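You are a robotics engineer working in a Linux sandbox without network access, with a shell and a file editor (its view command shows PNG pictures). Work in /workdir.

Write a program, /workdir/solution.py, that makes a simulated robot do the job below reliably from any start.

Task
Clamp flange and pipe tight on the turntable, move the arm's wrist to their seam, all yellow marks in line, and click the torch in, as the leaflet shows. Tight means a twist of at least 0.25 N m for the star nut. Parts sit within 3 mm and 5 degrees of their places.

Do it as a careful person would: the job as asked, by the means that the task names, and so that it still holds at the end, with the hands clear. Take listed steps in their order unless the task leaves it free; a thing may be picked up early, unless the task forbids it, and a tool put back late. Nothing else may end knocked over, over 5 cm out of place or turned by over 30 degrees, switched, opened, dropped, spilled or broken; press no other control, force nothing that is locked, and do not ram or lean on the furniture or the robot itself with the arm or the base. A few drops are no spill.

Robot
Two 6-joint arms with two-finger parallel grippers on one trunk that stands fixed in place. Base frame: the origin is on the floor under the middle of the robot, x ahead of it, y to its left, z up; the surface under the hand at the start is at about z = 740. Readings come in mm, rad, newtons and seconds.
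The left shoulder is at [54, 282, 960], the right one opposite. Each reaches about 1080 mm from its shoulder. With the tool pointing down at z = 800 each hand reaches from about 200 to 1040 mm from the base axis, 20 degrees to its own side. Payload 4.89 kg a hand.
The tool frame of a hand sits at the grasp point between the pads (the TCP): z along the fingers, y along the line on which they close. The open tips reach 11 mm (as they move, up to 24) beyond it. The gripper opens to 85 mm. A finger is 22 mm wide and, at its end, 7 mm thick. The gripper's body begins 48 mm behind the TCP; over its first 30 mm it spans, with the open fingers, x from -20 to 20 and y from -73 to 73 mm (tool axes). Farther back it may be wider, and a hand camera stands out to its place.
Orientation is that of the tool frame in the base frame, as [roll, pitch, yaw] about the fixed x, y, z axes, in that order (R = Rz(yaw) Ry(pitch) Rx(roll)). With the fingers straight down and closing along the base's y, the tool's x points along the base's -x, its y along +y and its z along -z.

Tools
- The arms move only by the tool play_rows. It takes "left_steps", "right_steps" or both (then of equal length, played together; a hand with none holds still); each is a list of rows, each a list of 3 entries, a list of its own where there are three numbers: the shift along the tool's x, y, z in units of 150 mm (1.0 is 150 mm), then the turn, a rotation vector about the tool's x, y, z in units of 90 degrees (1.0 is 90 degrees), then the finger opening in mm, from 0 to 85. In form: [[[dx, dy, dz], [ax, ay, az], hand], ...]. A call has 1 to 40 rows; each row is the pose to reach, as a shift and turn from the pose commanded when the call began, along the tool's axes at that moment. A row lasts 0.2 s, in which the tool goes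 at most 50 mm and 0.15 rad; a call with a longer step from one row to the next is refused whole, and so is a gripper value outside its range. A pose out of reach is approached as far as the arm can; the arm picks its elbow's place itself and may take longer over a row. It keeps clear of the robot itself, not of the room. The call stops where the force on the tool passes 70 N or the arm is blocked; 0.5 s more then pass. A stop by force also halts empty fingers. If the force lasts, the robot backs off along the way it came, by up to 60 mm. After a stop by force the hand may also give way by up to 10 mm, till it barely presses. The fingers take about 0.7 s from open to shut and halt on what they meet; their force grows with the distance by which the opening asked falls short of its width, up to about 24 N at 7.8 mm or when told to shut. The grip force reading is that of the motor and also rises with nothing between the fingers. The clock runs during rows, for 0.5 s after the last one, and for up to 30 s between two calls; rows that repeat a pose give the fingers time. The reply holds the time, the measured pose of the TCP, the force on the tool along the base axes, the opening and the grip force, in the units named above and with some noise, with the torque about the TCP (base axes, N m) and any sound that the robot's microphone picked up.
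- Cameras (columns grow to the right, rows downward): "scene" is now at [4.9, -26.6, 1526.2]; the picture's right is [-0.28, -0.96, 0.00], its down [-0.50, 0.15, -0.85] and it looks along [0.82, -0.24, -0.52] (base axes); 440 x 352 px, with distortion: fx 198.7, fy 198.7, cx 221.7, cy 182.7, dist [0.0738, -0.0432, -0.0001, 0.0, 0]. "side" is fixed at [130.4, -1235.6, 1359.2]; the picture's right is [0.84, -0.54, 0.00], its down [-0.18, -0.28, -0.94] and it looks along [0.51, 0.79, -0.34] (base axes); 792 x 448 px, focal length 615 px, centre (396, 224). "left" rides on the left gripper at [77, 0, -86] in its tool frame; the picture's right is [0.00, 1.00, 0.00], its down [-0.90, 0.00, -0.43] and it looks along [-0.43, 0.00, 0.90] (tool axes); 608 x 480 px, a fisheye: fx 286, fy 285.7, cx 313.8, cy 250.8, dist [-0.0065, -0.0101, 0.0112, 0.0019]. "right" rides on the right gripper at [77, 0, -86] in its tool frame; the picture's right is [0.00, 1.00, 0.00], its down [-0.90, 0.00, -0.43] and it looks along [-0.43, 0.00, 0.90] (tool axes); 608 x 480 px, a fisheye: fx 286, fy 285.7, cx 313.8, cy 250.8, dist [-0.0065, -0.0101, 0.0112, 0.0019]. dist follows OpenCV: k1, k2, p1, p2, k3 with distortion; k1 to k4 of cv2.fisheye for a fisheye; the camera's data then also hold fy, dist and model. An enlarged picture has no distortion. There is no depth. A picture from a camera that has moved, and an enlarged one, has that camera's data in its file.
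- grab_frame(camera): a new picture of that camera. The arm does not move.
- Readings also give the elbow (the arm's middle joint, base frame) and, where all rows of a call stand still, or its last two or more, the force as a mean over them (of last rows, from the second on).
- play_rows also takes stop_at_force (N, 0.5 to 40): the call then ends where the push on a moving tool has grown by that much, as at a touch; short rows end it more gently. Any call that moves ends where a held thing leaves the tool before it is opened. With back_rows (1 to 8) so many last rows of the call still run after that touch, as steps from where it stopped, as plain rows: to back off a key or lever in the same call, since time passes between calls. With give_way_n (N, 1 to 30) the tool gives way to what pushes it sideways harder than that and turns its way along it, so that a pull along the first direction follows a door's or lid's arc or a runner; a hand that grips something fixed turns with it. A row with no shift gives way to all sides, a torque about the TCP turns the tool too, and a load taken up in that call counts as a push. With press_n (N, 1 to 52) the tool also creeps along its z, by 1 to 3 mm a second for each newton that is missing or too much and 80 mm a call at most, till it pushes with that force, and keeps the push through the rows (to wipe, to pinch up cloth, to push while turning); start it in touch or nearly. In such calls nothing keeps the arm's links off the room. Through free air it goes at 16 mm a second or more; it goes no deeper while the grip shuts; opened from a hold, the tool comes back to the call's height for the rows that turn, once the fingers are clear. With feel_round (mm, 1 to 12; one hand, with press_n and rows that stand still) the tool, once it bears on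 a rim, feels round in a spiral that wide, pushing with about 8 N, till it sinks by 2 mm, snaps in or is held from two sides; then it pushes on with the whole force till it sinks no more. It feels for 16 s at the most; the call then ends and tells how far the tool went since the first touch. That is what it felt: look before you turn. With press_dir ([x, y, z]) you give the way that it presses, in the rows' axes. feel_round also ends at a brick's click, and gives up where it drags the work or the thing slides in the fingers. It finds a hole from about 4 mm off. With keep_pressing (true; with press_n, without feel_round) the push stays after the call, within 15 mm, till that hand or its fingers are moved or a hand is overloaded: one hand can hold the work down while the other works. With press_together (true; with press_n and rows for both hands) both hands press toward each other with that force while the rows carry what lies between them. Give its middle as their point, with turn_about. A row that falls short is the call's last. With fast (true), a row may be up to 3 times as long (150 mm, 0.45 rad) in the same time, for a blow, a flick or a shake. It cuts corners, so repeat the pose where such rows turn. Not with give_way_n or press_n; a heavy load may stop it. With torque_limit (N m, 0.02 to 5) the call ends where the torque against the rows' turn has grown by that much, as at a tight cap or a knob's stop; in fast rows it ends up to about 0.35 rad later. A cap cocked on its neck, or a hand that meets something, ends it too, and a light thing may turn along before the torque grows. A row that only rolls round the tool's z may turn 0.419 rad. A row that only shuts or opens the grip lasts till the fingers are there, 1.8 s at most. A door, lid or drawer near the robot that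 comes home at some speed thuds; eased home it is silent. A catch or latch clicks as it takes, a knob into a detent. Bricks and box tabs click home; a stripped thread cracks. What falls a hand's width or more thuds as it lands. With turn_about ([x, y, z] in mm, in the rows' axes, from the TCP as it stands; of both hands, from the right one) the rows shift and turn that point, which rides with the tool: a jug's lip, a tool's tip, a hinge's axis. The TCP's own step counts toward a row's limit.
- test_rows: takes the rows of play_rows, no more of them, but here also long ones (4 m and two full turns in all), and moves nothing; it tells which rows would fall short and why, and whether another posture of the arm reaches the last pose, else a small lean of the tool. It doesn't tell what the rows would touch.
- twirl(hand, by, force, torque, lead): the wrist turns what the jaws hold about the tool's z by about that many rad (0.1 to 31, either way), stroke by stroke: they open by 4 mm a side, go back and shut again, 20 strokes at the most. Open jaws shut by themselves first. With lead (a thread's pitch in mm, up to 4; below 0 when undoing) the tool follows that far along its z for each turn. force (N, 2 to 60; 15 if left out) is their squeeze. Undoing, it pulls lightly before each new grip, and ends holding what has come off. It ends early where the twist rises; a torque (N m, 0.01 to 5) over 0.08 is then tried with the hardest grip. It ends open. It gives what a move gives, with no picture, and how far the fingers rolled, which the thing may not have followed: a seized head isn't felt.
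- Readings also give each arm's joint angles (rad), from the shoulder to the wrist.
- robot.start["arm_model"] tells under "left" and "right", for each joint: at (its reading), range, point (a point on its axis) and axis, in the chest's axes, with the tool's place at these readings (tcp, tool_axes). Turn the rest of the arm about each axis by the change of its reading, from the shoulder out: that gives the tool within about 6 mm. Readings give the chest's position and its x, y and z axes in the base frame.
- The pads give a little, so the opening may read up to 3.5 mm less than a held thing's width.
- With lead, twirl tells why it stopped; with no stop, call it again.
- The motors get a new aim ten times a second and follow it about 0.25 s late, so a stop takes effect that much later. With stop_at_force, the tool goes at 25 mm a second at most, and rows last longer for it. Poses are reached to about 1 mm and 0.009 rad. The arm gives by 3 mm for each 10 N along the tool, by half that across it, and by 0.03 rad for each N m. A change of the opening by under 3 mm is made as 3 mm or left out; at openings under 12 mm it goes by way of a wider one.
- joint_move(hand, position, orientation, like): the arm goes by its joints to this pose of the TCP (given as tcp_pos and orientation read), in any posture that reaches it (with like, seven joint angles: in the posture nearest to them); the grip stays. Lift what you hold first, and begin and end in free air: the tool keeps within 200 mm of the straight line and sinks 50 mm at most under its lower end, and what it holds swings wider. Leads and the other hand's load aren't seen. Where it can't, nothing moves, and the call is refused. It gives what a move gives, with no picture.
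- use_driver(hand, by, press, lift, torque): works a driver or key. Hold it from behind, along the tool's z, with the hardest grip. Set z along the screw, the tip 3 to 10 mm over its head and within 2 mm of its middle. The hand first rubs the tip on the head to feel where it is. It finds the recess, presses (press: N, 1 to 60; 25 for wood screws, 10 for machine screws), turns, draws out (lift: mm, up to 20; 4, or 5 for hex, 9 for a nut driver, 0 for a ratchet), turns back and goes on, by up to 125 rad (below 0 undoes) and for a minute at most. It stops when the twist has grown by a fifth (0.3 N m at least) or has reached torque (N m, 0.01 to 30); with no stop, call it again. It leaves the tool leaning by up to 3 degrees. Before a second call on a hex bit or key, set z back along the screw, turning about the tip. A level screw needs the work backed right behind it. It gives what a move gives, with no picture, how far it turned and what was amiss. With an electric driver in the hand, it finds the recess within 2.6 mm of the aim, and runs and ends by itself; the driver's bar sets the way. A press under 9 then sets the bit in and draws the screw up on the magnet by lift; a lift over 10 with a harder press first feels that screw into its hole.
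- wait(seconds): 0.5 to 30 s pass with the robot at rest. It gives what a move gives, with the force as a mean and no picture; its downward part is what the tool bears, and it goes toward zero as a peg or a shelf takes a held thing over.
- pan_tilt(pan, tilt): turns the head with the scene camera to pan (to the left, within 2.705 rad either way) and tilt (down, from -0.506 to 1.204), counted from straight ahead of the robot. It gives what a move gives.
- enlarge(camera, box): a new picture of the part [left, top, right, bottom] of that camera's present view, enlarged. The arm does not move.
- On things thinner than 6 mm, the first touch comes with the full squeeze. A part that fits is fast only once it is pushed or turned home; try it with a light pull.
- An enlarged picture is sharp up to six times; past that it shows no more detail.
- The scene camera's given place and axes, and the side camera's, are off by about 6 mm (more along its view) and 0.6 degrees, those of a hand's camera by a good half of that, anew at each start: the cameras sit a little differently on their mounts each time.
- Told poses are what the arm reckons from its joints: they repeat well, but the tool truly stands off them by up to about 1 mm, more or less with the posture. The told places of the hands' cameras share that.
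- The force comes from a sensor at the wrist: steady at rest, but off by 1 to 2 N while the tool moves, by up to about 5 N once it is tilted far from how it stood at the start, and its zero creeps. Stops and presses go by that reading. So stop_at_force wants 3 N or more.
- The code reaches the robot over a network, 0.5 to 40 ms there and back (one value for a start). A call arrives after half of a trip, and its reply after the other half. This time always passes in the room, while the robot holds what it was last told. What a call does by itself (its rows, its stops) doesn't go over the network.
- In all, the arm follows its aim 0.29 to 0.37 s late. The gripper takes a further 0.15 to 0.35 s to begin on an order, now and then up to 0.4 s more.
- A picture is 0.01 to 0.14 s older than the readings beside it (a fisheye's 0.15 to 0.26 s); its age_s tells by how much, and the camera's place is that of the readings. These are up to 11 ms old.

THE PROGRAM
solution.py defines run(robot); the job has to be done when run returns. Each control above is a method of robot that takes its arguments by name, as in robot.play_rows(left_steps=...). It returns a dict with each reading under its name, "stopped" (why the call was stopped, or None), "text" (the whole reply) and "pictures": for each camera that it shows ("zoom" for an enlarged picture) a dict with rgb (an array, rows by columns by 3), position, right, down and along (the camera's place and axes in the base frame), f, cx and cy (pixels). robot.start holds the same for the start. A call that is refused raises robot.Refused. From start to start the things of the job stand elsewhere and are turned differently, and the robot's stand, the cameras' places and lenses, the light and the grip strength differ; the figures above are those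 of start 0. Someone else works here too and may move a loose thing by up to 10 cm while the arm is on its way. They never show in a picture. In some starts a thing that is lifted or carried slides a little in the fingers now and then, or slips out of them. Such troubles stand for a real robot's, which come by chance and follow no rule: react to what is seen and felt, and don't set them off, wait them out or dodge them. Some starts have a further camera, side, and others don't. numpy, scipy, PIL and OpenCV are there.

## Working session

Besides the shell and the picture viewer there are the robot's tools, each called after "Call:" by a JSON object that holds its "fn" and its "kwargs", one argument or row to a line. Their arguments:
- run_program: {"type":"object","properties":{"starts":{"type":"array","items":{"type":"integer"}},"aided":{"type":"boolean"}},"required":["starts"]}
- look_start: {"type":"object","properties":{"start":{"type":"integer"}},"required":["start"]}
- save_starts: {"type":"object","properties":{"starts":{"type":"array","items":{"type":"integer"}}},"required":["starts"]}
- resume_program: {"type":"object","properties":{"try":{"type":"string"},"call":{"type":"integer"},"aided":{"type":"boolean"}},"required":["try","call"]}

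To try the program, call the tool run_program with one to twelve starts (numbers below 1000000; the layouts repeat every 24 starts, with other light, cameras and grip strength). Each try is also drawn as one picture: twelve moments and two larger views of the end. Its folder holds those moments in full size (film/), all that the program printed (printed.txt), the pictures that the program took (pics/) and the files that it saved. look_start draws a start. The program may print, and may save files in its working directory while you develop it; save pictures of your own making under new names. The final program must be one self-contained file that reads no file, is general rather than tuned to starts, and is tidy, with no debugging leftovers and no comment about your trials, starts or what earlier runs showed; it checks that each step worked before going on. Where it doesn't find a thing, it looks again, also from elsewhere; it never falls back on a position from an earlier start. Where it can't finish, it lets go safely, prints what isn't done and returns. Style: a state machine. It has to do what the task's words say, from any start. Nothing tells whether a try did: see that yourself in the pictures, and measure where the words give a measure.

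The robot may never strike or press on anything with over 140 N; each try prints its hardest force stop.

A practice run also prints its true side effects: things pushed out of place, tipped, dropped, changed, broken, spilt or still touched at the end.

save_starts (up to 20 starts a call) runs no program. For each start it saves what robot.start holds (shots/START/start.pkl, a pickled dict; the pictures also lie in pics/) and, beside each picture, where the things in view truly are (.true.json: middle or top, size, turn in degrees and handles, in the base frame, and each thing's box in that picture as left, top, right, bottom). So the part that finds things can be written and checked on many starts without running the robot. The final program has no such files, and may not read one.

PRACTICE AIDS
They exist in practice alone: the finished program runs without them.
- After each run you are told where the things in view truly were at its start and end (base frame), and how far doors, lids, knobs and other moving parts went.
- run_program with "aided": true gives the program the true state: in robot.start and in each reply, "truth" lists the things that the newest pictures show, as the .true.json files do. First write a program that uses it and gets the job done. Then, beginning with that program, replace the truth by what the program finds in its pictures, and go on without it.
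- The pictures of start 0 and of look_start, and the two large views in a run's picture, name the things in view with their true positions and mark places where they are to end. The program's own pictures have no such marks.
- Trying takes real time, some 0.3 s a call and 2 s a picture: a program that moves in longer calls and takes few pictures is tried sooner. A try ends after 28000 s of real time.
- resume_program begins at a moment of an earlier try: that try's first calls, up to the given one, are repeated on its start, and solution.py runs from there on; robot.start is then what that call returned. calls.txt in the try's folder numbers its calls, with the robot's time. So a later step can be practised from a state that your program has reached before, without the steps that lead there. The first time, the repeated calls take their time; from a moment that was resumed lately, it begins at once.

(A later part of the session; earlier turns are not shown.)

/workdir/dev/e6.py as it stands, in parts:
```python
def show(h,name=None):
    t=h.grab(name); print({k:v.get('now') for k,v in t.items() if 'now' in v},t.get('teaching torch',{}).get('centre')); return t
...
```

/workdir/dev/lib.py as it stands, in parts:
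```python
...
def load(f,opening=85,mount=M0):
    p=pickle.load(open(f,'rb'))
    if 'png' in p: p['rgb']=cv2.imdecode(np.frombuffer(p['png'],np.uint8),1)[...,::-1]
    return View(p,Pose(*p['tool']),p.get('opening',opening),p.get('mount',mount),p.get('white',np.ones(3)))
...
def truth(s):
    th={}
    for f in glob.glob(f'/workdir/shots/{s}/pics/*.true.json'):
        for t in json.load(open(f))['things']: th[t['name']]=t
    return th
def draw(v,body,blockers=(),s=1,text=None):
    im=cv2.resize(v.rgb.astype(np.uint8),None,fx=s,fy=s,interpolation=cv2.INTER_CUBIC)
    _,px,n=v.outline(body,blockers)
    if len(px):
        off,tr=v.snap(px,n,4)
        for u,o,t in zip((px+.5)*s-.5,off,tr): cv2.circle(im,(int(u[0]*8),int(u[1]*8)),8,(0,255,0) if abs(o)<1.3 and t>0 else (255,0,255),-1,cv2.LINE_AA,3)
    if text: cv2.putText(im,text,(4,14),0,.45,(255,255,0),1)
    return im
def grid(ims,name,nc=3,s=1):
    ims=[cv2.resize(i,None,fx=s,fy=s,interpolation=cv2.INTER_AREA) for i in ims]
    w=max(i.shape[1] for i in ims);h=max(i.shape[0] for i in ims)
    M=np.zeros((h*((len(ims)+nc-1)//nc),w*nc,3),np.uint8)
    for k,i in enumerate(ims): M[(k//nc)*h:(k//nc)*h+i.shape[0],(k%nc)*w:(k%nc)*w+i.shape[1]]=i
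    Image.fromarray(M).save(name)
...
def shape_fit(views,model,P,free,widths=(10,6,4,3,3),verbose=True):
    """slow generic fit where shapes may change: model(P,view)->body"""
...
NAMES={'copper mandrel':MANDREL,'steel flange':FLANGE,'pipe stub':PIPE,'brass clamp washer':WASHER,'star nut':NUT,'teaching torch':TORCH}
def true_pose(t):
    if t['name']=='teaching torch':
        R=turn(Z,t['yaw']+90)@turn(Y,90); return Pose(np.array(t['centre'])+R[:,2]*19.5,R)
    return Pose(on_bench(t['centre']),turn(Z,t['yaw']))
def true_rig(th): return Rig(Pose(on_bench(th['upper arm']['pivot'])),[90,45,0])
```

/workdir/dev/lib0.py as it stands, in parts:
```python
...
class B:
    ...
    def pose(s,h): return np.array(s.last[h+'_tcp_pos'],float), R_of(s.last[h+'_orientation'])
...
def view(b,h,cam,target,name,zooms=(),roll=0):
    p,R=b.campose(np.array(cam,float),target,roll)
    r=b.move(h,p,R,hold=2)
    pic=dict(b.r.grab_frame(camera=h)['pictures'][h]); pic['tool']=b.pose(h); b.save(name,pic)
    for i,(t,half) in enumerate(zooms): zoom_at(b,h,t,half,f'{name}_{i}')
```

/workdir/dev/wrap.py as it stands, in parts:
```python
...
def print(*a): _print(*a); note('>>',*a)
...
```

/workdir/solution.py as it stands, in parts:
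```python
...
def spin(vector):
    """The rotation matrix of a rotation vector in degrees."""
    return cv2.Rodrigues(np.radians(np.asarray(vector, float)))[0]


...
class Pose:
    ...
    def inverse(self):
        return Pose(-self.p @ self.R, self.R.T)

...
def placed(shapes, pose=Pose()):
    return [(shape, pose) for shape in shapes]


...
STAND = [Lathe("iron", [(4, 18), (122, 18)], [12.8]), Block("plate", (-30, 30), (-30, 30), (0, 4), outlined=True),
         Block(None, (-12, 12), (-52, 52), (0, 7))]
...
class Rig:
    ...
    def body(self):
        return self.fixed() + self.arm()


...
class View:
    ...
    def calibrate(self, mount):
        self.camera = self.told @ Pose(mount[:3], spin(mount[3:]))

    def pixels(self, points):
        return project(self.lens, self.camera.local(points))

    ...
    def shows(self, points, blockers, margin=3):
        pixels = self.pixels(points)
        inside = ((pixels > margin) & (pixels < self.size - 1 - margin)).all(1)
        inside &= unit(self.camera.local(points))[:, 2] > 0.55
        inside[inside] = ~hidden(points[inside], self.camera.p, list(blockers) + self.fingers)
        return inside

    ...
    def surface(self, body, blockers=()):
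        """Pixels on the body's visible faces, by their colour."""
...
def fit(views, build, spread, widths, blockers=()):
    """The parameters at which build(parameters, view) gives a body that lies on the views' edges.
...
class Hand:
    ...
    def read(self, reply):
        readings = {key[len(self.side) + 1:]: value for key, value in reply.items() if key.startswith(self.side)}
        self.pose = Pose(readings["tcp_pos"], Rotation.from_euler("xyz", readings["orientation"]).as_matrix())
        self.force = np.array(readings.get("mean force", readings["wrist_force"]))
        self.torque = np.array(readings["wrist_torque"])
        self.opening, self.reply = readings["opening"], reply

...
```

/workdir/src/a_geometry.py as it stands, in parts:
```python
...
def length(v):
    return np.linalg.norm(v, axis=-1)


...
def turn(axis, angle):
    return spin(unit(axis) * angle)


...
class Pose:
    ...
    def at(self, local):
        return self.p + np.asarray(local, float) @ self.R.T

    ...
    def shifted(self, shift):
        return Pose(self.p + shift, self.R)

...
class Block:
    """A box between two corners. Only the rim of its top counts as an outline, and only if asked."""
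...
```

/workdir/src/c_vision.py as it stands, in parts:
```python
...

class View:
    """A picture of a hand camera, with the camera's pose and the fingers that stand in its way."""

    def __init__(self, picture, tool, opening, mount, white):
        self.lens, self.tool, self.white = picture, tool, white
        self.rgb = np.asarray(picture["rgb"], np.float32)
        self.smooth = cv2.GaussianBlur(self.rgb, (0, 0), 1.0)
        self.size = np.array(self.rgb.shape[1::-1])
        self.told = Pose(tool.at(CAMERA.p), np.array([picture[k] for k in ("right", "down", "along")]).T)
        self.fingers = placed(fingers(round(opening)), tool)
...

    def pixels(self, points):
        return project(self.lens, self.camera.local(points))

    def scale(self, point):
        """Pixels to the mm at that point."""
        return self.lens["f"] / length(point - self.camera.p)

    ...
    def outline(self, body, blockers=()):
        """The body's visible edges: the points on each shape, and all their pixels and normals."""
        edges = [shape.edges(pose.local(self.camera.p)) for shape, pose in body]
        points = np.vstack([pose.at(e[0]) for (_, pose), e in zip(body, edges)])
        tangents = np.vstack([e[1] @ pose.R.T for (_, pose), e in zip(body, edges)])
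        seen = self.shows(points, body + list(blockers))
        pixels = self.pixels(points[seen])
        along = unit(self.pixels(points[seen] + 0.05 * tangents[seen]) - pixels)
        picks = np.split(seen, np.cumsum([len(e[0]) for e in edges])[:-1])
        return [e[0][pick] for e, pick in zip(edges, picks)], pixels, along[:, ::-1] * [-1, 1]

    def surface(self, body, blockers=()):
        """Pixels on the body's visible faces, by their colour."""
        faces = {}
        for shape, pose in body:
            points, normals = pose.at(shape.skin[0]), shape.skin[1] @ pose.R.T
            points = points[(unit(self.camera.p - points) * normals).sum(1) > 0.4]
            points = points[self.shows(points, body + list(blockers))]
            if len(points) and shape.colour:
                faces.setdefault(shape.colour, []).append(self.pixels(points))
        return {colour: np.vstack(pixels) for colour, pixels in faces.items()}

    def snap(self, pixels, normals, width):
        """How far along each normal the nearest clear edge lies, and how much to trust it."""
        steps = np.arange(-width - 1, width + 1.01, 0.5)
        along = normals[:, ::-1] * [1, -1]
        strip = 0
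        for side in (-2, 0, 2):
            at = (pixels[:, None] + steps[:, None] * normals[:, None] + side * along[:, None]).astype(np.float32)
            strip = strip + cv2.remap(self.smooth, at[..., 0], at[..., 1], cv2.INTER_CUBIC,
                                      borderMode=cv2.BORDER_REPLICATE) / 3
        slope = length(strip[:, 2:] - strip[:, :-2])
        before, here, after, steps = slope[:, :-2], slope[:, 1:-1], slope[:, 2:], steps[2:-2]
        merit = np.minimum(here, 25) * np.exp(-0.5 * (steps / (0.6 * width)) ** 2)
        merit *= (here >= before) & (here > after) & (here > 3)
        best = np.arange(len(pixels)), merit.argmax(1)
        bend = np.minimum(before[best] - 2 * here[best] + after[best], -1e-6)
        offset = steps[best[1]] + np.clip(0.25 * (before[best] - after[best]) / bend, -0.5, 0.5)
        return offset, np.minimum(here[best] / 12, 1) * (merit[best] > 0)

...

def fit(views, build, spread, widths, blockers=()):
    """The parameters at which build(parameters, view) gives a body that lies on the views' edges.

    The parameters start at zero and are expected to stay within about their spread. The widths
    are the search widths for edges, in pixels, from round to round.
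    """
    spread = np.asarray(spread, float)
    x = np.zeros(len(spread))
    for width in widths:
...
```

View /workdir/my/a.png

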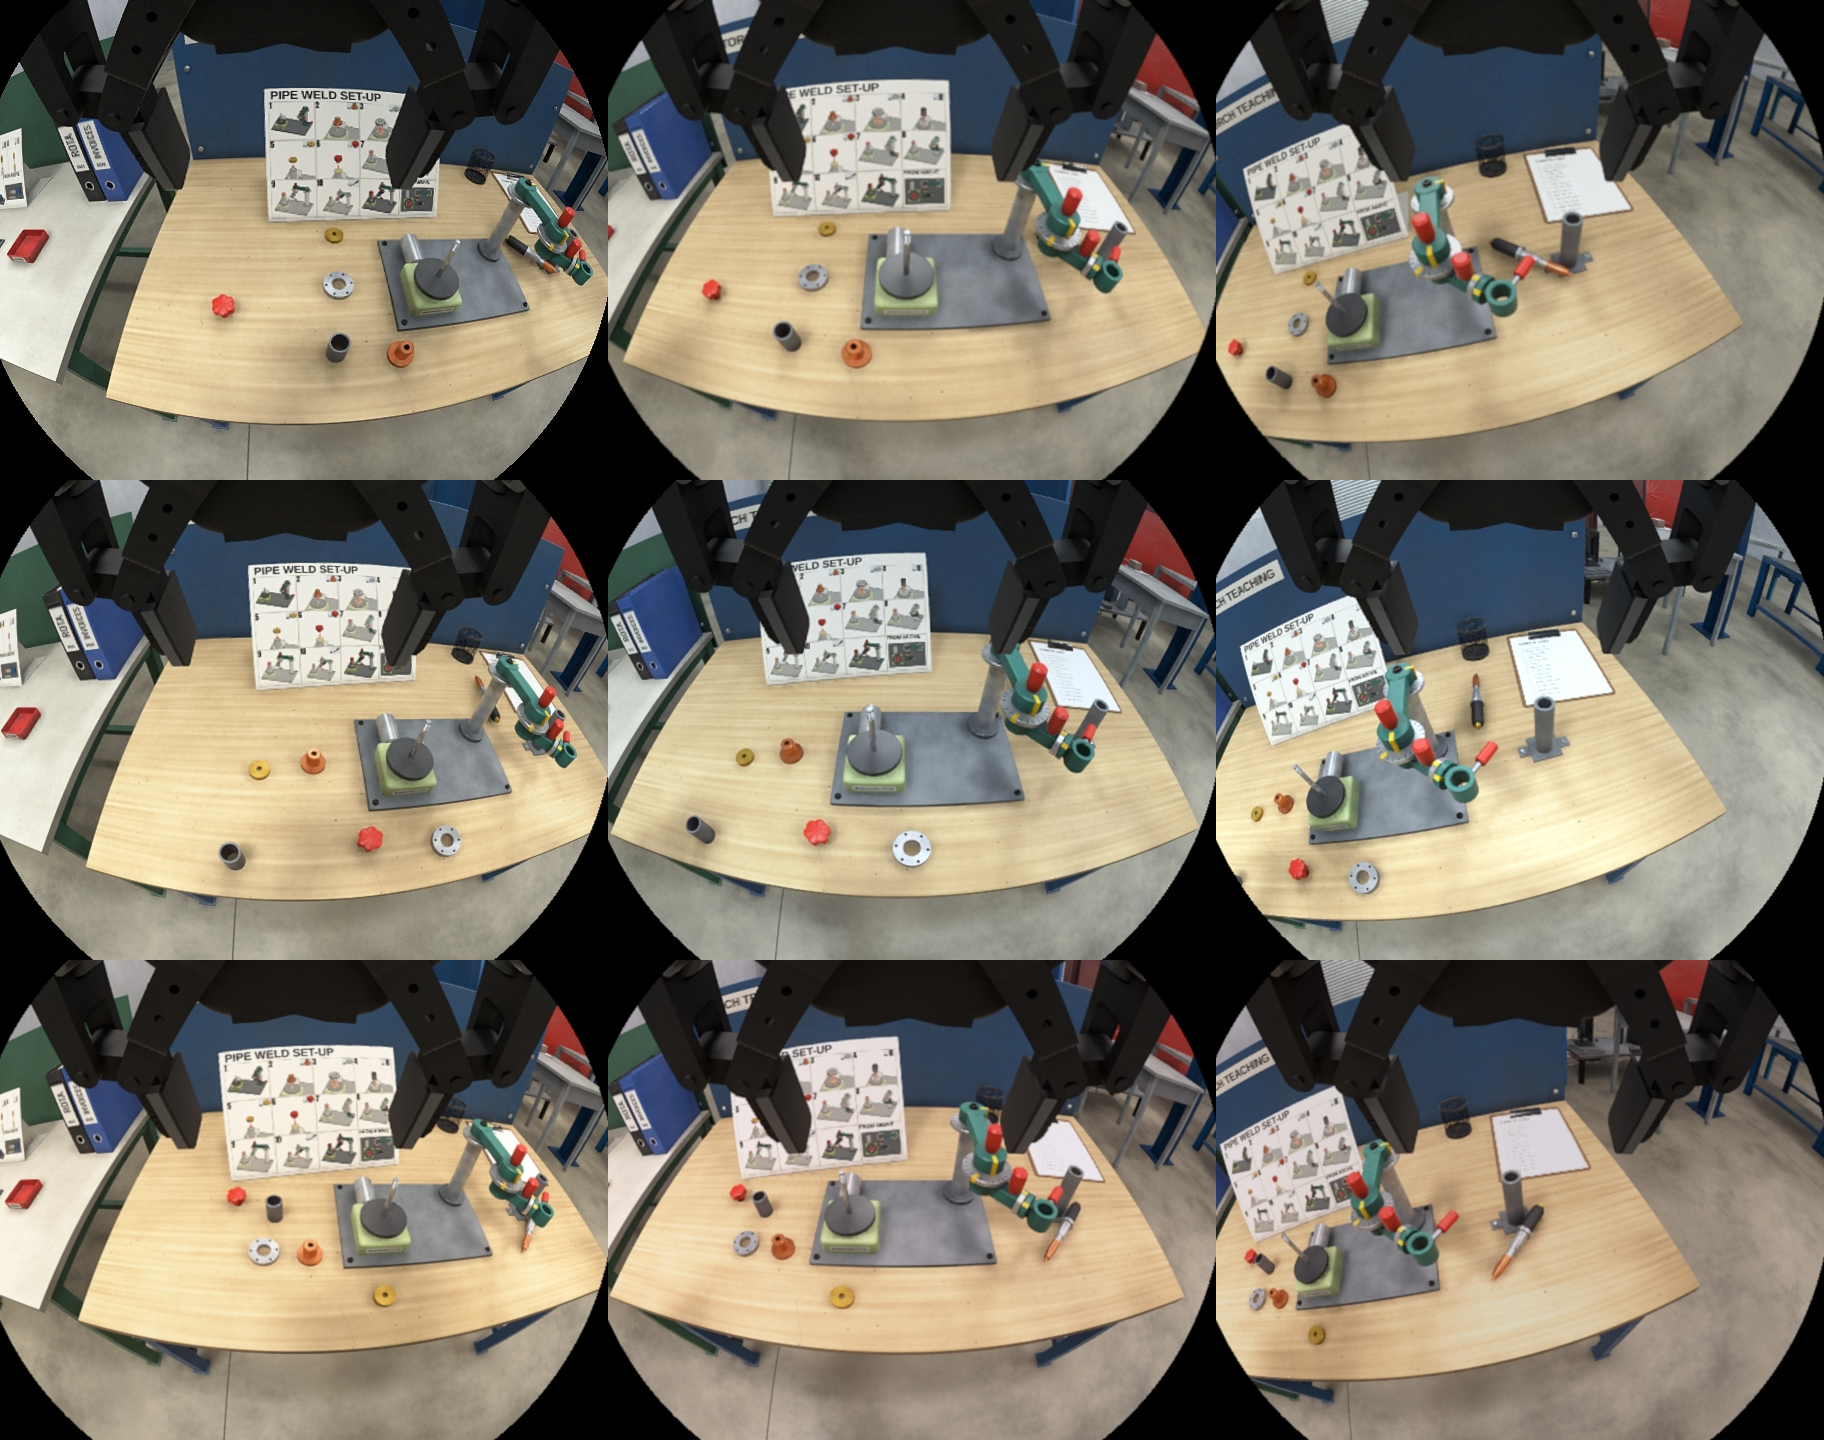

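```bash
cd /workdir; for s in 0 1 2 3 4 5 6 7 8 9 10 11; do echo -n "$s: "; stat -c '%y' runs/013_start$s/solution.py runs/013_start$s/v003.pkl | cut -c12-19 | tr '\n' ' '; echo; done
cat > dev/t14.py <<'E'
exec(open('/workdir/dev/lib.py').read())
from collections import defaultdict
D=defaultdict(list)
def feat(rgb,w):
    l=np.log((rgb+8)/(w+8)); u,v=l[:,0]-l[:,1]+.1,l[:,2]-l[:,1]-.24
    return np.c_[np.degrees(np.arctan2(v,u)),np.hypot(u,v),l.mean(1)]
for s in range(12):
    th=truth(s); rig=true_rig(th)
    things=[placed(NAMES[n].shapes,true_pose(t)) for n,t in th.items() if n in NAMES and n!='teaching torch']
    for k in(1,2,3):
        v=load(f'runs/013_start{s}/v00{k}.pkl'); body=rig.body()+placed(STAND,rig.base@Pose([-50,-220,0]))+sum(things,[])
        def build(x,view):
            T=v.told@Pose(x[:3],spin(x[3:])).inverse()@v.told.inverse(); return [(sh,T@p) for sh,p in body]
        x=fit([v],build,[3,3,3,.4,.4,.4],(6,4,3,2)); v.calibrate(x)
        g=np.array([[a,b,740.] for a in range(660,1000,20) for b in range(-650,300,20)]); g=g[v.shows(g,body)]; u=v.pixels(g).round().astype(int); c=v.smooth[u[:,1],u[:,0]]; w=np.median(c,0)
        D['wood'].append(feat(c,w))
        for b in things+[rig.body(),placed(STAND,rig.base@Pose([-50,-220,0]))]:
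            for col,u in v.surface(b,body).items():
                u=u.round().astype(int); D[col+('_r' if len(b)>2 else '')].append(feat(v.rgb[u[:,1],u[:,0]],w))
        if k==3: print(s,x,w)
for k,a in D.items():
    a=np.vstack(a); print(f'{k:9s}',len(a),'hue',np.percentile(a[:,0],[2,10,50,90,98]).round(),'sat',np.percentile(a[:,1],[2,10,50,90,98]),'l',np.percentile(a[:,2],[2,10,50,90,98]))
E
python dev/t14.py
```

```text
0: 20:43:18 20:43:41 
1: 20:41:38 20:41:58 
2: 20:44:45 20:45:04 
3: 20:44:43 20:45:01 
4: 20:43:27 20:43:51 
5: 20:41:39 20:41:57 
6: 20:44:40 20:45:00 
7: 20:41:40 20:42:04 
8: 20:41:39 20:42:01 
9: 20:43:20 20:43:40 
10: 20:44:42 20:44:59 
11: 20:43:19 20:43:39 
0 [-2.02 -0.48  0.83  0.04  0.09 -0.05] [213.98 189.99 146.93]
1 [ 1.2  -0.82 -4.72  0.23 -0.26 -0.02] [207.95 183.74 144.46]
2 [ 4.15 -2.06 -2.71  0.03 -0.12  0.38] [219.27 186.64 142.15]
3 [-1.95 -4.58 -3.54 -0.2  -0.17  0.04] [229.56 195.73 150.83]
4 [ 2.43 -3.74  2.02  0.22 -0.05 -0.23] [254.4  253.95 198.1 ]
5 [ 1.07  1.07 -1.86 -0.42 -0.1   0.32] [228.81 201.66 155.22]
6 [-0.46 -4.28 -3.59  0.11 -0.62 -0.01] [216.11 198.7  158.33]
7 [-1.12  1.47  2.93  0.13 -0.55  0.31] [245.98 223.59 180.52]
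8 [ 1.5   3.8   1.23 -0.19 -0.03 -0.01] [227.05 195.38 152.71]
9 [0.34 0.2  0.49 0.4  0.17 0.24] [227.08 194.63 148.52]
10 [ 1.34 -0.26  0.24 -0.09 -0.08 -0.12] [229.46 197.01 146.82]
11 [-0.06  2.47 -0.7  -0.33 -0.33  0.07] [224.57 196.16 151.47]
wood      18223 hue [-82. -73. -68. -63. -47.] sat [0.15 0.21 0.26 0.28 0.34] l [-0.46 -0.18 -0.    0.08  0.13]
copper    1160 hue [-51. -48. -44. -41. -39.] sat [0.39 0.53 0.7  0.99 1.08] l [-1.06 -0.92 -0.65 -0.26 -0.06]
steel     566 hue [-68. -63. 130. 150. 158.] sat [0.02 0.03 0.05 0.24 0.29] l [-0.7  -0.53 -0.14  0.12  0.19]
iron      1032 hue [-92. -69. -56. -10. 147.] sat [0.01 0.03 0.1  0.24 0.29] l [-1.06 -0.96 -0.72 -0.24 -0.12]
brass     478 hue [-79. -78. -76. -70. -67.] sat [0.64 0.7  0.78 0.88 1.09] l [-1.02 -0.76 -0.42 -0.19 -0.12]
red       642 hue [-38. -30. -10.  -6.  -5.] sat [0.47 0.71 0.98 1.15 1.19] l [-1.41 -1.12 -0.61 -0.41 -0.3 ]
plate_r   440 hue [-158.  -47.  139.  151.  168.] sat [0.01 0.03 0.07 0.09 0.32] l [-0.99 -0.65 -0.42 -0.24 -0.18]
green_r   264 hue [-115. -111. -108. -102.  -73.] sat [0.16 0.22 0.27 0.31 0.33] l [-0.65 -0.52 -0.18  0.02  0.07]
teal_r    2695 hue [-177. -175. -167. -114.  -27.] sat [0.09 0.2  0.39 0.53 0.62] l [-1.44 -1.23 -0.82 -0.3  -0.16]
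red_r     2464 hue [-37. -20. -12.  -5.  -2.] sat [0.15 0.45 0.85 1.17 1.26] l [-1.45 -1.23 -0.8  -0.29 -0.11]
iron_r    1777 hue [-170. -119.  -56.  148.  166.] sat [0.01 0.02 0.05 0.2  0.45] l [-1.19 -0.94 -0.71 -0.21 -0.06]
```

```bash
cd /workdir; python - <<'E'
f='src/c_vision.py'; s=open(f).read()
s=s.replace('''class View:
''','''# Colours are told apart by their hue, saturation and lightness against the bench's wood.
COLOURS = {"red": [(-33, 5), (0.45, 9), (-9, 9)], "copper": [(-58, -33), (0.42, 9), (-9, 9)],
           "brass": [(-90, -62), (0.48, 9), (-9, 9)], "green": [(-130, -92), (0.15, 0.6), (-0.7, 9)],
           "teal": [(-180, -130), (0.17, 9), (-9, -0.1)], "steel": [(-180, 180), (0, 0.14), (-0.7, 9)],
           "plate": [(-180, 180), (0, 0.15), (-0.9, 0)], "iron": [(-180, 180), (0, 0.22), (-9, -0.35)],
           "black": [(-180, 180), (0, 0.35), (-9, -0.9)], "paper": [(-180, 180), (0, 0.14), (-0.35, 9)]}


class View:
''')
s=s.replace('''    def pixels(self, points):''','''    @functools.cached_property
    def tints(self):
        red, green, blue = np.log((cv2.GaussianBlur(self.rgb, (0, 0), 0.7) + 8) / (self.white + 8)).transpose(2, 0, 1)
        u, v = red - green + 0.1, blue - green - 0.24
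        shade = np.dstack([np.degrees(np.arctan2(v, u)), np.hypot(u, v), (red + green + blue) / 3])
        return {name: np.float32(cv2.inRange(shade, *np.array(limits, float).T) > 0) for name, limits in COLOURS.items()}

    @functools.lru_cache(maxsize=4)
    def ridges(self, blur):
        """How clear an edge there is near each pixel, for eight directions of its normal."""
        image = cv2.GaussianBlur(self.rgb, (0, 0), blur)
        across, down = (cv2.Sobel(image, -1, *order) * blur / 8 for order in ((1, 0), (0, 1)))
        slopes = [length(across * np.cos(a) + down * np.sin(a)) for a in np.arange(8) * np.pi / 8]
        return np.array([np.tanh(np.maximum(slopes[k] - slopes[k - 4], 0) / 12) for k in range(8)], np.float32)

    def pixels(self, points):''')
s=s.replace('''        """The body's visible edges: the points on each shape, and all their pixels and normals."""''','''        """The body's visible edges: their points on each shape, and all their pixels and normals."""''')
s=s.replace('''        """Pixels on the body's visible faces, by their colour."""''','''        """Points on the body's visible faces, by their colour."""''')
s=s.replace("append(self.pixels(points))\n        return {colour: np.vstack(pixels) for colour, pixels in faces.items()}","append(points)\n        return {colour: np.vstack(points) for colour, points in faces.items()}")
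s=s.replace('''    def snap(self''','''    def spots(self, points):
        """The rows and columns in which the points show."""
        pixels = np.clip(self.pixels(points.reshape(-1, 3)).round(), 0, self.size - 1).astype(int)
        return pixels[:, 1].reshape(points.shape[:-1]), pixels[:, 0].reshape(points.shape[:-1])

    def colouring(self, body, shifts, blockers=()):
        """For each shift of the body, the share of its visible faces that have their colour."""
        hits = [self.tints[colour][self.spots(points + shifts[:, None])]
                for colour, points in self.surface(body, blockers).items()]
        return np.hstack(hits).mean(1) if hits else np.zeros(len(shifts))

    def likeness(self, body, shifts, slack, blockers=()):
        """For each shift of the body, how well it suits the picture if it may be off by the slack."""
        edges, _, normals = self.outline(body, blockers)
        points = np.vstack([pose.at(p) for (_, pose), p in zip(body, edges)])
        if len(points) < 20:
            return np.zeros(len(shifts))
        some = np.linspace(0, len(points) - 1, min(len(points), 160)).astype(int)
        ways = np.round(np.arctan2(normals[some, 1], normals[some, 0]) * 8 / np.pi).astype(int) % 8
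        ridges = self.ridges(max(round(slack * self.scale(points[0])), 1))
        edge = ridges[(ways, *self.spots(points[some] + shifts[:, None]))].sum(1) / (len(some) + 8)
        return edge + 0.4 * self.colouring(body, shifts, blockers)

    def snap(self''')
s=s.replace('''def fit(views''','''def lattice(reach, pitch, axes=(X, Y)):
    steps = np.arange(-(reach // pitch), reach // pitch + 1) * pitch
    return np.array(list(itertools.product(steps, repeat=len(axes)))) @ np.array(axes)


def match(view, guesses, build, shifts, slack, blockers=()):
    """The guess, and the shift of its body, that suit the picture best, and how well."""
    scores = np.array([view.likeness(build(guess), shifts, slack, blockers) for guess in guesses])
    best, shift = np.unravel_index(scores.argmax(), scores.shape)
    return guesses[best], shifts[shift], scores.max()


def fit(views''')
open(f,'w').write(s)
E
cat > dev/t15.py <<'E'
exec(open('/workdir/dev/lib.py').read())
import time
ims=[]
LEAF=lambda w,h:[Block("paper",(0,h),(-w/2,w/2),(-3,0),outlined=True)]
for s in range(12):
    th=truth(s); rig=true_rig(th); vs=[]
    for k in(1,3):
        v=load(f'runs/013_start{s}/v00{k}.pkl'); body=rig.body()
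        def build(x,view):
            T=v.told@Pose(x[:3],spin(x[3:])).inverse()@v.told.inverse(); return [(sh,T@p) for sh,p in body]
        x=fit([v],build,[3,3,3,.4,.4,.4],(6,4,3,2)); v.calibrate(x)
        g=np.array([[a,b,740.] for a in range(660,1000,20) for b in range(-650,300,20)]); g=g[v.shows(g,body)]; v.white=np.median(v.smooth[v.spots(g)],0); vs.append(v)
    t=time.time()
    L=LEAF(400,266); v=vs[0]
    G=[Pose(rig.base.at([x,y,0]),turn(Z,a)@turn(Y,-70)) for a in range(-24,25,4) for x in (50,170) for y in(250,370,490,610)]
    g,sh,sc=match(v,G,lambda p:placed(L,p),lattice(60,6),4,body); p=g.shifted(sh); t=time.time()-t
    P=dict(x=p.p[0],y=p.p[1],yaw=np.degrees(np.arctan2(-p.y[0],p.y[1])),lean=20,w=400,h=266,z=0)
    model=lambda P,v:placed(LEAF(P['w'],P['h']),Pose([P['x'],P['y'],740+P['z']],turn(Z,P['yaw'])@turn(Y,P['lean']-90)))
    print(s,round(sc,2),round(t,1),rig.base.p,end=' '); P=shape_fit(vs,model,P,['x','y','yaw','lean','w','h'],(6,4,3,3))
    ims.append(draw(v,model(P,v))[::-1,::-1][:300,100:550])
grid(ims,'my/a.png',4)
E
python dev/t15.py
```

```text
0 1.02 1.5 [ 920. -340.  740.] {'x': 1149.98, 'y': -0.09, 'yaw': 1.93, 'lean': 20.22, 'w': 398.45, 'h': 267.27} [0.78, 0.51]
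1 1.04 1.5 [ 920. -340.  740.] {'x': 1062.8, 'y': 93.33, 'yaw': -7.29, 'lean': 22.62, 'w': 403.41, 'h': 271.79} [0.62, 0.58]
2 1.02 1.5 [ 920. -340.  740.] {'x': 1041.65, 'y': -74.83, 'yaw': -1.38, 'lean': 19.1, 'w': 403.0, 'h': 271.88} [0.7, 0.51]
3 0.94 1.5 [ 920. -440.  740.] {'x': 1029.65, 'y': -40.07, 'yaw': 15.63, 'lean': 25.44, 'w': 408.36, 'h': 273.13} [0.68, 0.7]
4 1.08 1.3 [ 970. -290.  740.] {'x': 1023.36, 'y': 68.37, 'yaw': 16.62, 'lean': 23.34, 'w': 407.34, 'h': 273.93} [0.8, 0.56]
5 0.92 1.5 [ 920. -390.  740.] {'x': 1084.55, 'y': 61.0, 'yaw': -11.29, 'lean': 22.56, 'w': 404.63, 'h': 269.81} [0.65, 0.28]
6 0.95 1.5 [ 920. -290.  740.] {'x': 1091.76, 'y': 28.88, 'yaw': -2.51, 'lean': 14.95, 'w': 400.55, 'h': 268.76} [0.42, 0.34]
7 1.11 1.6 [ 920. -290.  740.] {'x': 1071.15, 'y': 93.45, 'yaw': 3.56, 'lean': 23.22, 'w': 405.31, 'h': 272.26} [0.73, 0.65]
8 1.05 1.3 [ 970. -240.  740.] {'x': 1065.17, 'y': 80.77, 'yaw': 8.36, 'lean': 21.85, 'w': 406.19, 'h': 272.98} [0.77, 0.69]
9 1.07 1.6 [ 920. -340.  740.] {'x': 1035.91, 'y': -48.68, 'yaw': 5.5, 'lean': 18.37, 'w': 406.72, 'h': 271.26} [0.73, 0.65]
10 1.09 1.8 [ 920. -340.  740.] {'x': 1077.56, 'y': 11.52, 'yaw': -0.58, 'lean': 21.79, 'w': 407.8, 'h': 272.71} [0.82, 0.73]
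11 1.06 1.4 [ 920. -340.  740.] {'x': 1121.74, 'y': 61.46, 'yaw': 0.84, 'lean': 22.71, 'w': 394.88, 'h': 262.0} [0.7, 0.2]
```

View /workdir/my/a.png

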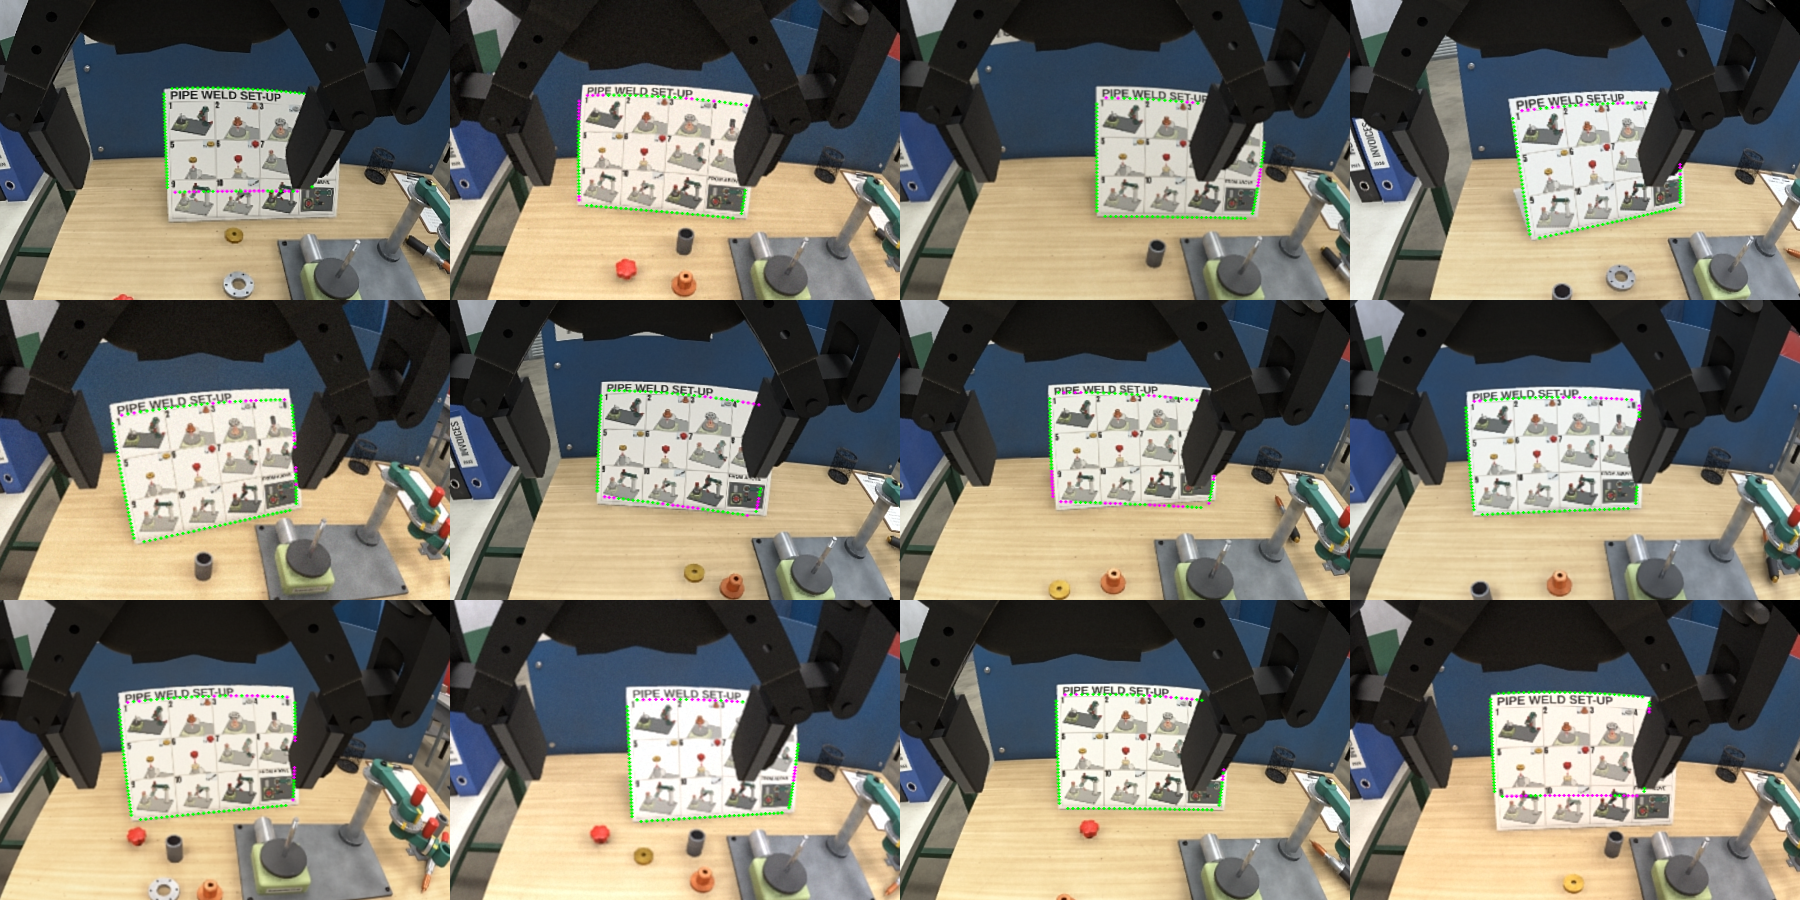

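```bash
cd /workdir; sed -i 's/L=LEAF(400,266)/L=LEAF(410,300)/; s/lean=20,w=400,h=266/lean=20,w=410,h=300/' dev/t15.py; python dev/t15.py
```

```text
0 1.07 1.7 [ 920. -340.  740.] {'x': 1041.36, 'y': -17.36, 'yaw': 2.66, 'lean': 19.04, 'w': 408.93, 'h': 298.21} [0.91, 0.57]
1 1.1 1.6 [ 920. -340.  740.] {'x': 1061.85, 'y': 87.51, 'yaw': -6.96, 'lean': 26.56, 'w': 419.2, 'h': 300.0} [0.8, 0.77]
2 1.16 1.6 [ 920. -340.  740.] {'x': 1043.24, 'y': -81.42, 'yaw': -0.56, 'lean': 21.99, 'w': 414.91, 'h': 298.3} [0.86, 0.65]
3 1.12 1.5 [ 920. -440.  740.] {'x': 1030.78, 'y': -43.73, 'yaw': 15.71, 'lean': 25.97, 'w': 416.04, 'h': 300.29} [0.81, 0.7]
4 1.15 1.7 [ 970. -290.  740.] {'x': 1024.57, 'y': 64.25, 'yaw': 16.59, 'lean': 25.91, 'w': 416.28, 'h': 300.55} [0.89, 0.63]
5 1.01 1.4 [ 920. -390.  740.] {'x': 1081.79, 'y': 53.56, 'yaw': -10.28, 'lean': 23.42, 'w': 416.49, 'h': 297.63} [0.72, 0.28]
6 1.02 1.2 [ 920. -290.  740.] {'x': 1092.49, 'y': 12.25, 'yaw': 6.39, 'lean': 18.56, 'w': 412.47, 'h': 300.0} [0.9, 0.63]
7 1.17 1.3 [ 920. -290.  740.] {'x': 1071.62, 'y': 86.72, 'yaw': 3.93, 'lean': 24.08, 'w': 418.04, 'h': 299.52} [0.74, 0.88]
8 1.16 1.3 [ 970. -240.  740.] {'x': 1065.53, 'y': 79.03, 'yaw': 8.48, 'lean': 23.74, 'w': 410.68, 'h': 298.48} [0.89, 0.63]
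9 1.13 1.4 [ 920. -340.  740.] {'x': 1036.22, 'y': -51.45, 'yaw': 5.75, 'lean': 20.54, 'w': 411.93, 'h': 298.76} [0.89, 0.59]
10 1.17 1.3 [ 920. -340.  740.] {'x': 1077.45, 'y': 11.65, 'yaw': -0.53, 'lean': 25.07, 'w': 409.69, 'h': 300.0} [0.94, 0.79]
11 1.17 1.2 [ 920. -340.  740.] {'x': 1006.01, 'y': 28.4, 'yaw': 2.74, 'lean': 24.02, 'w': 416.79, 'h': 298.7} [0.9, 0.83]
```

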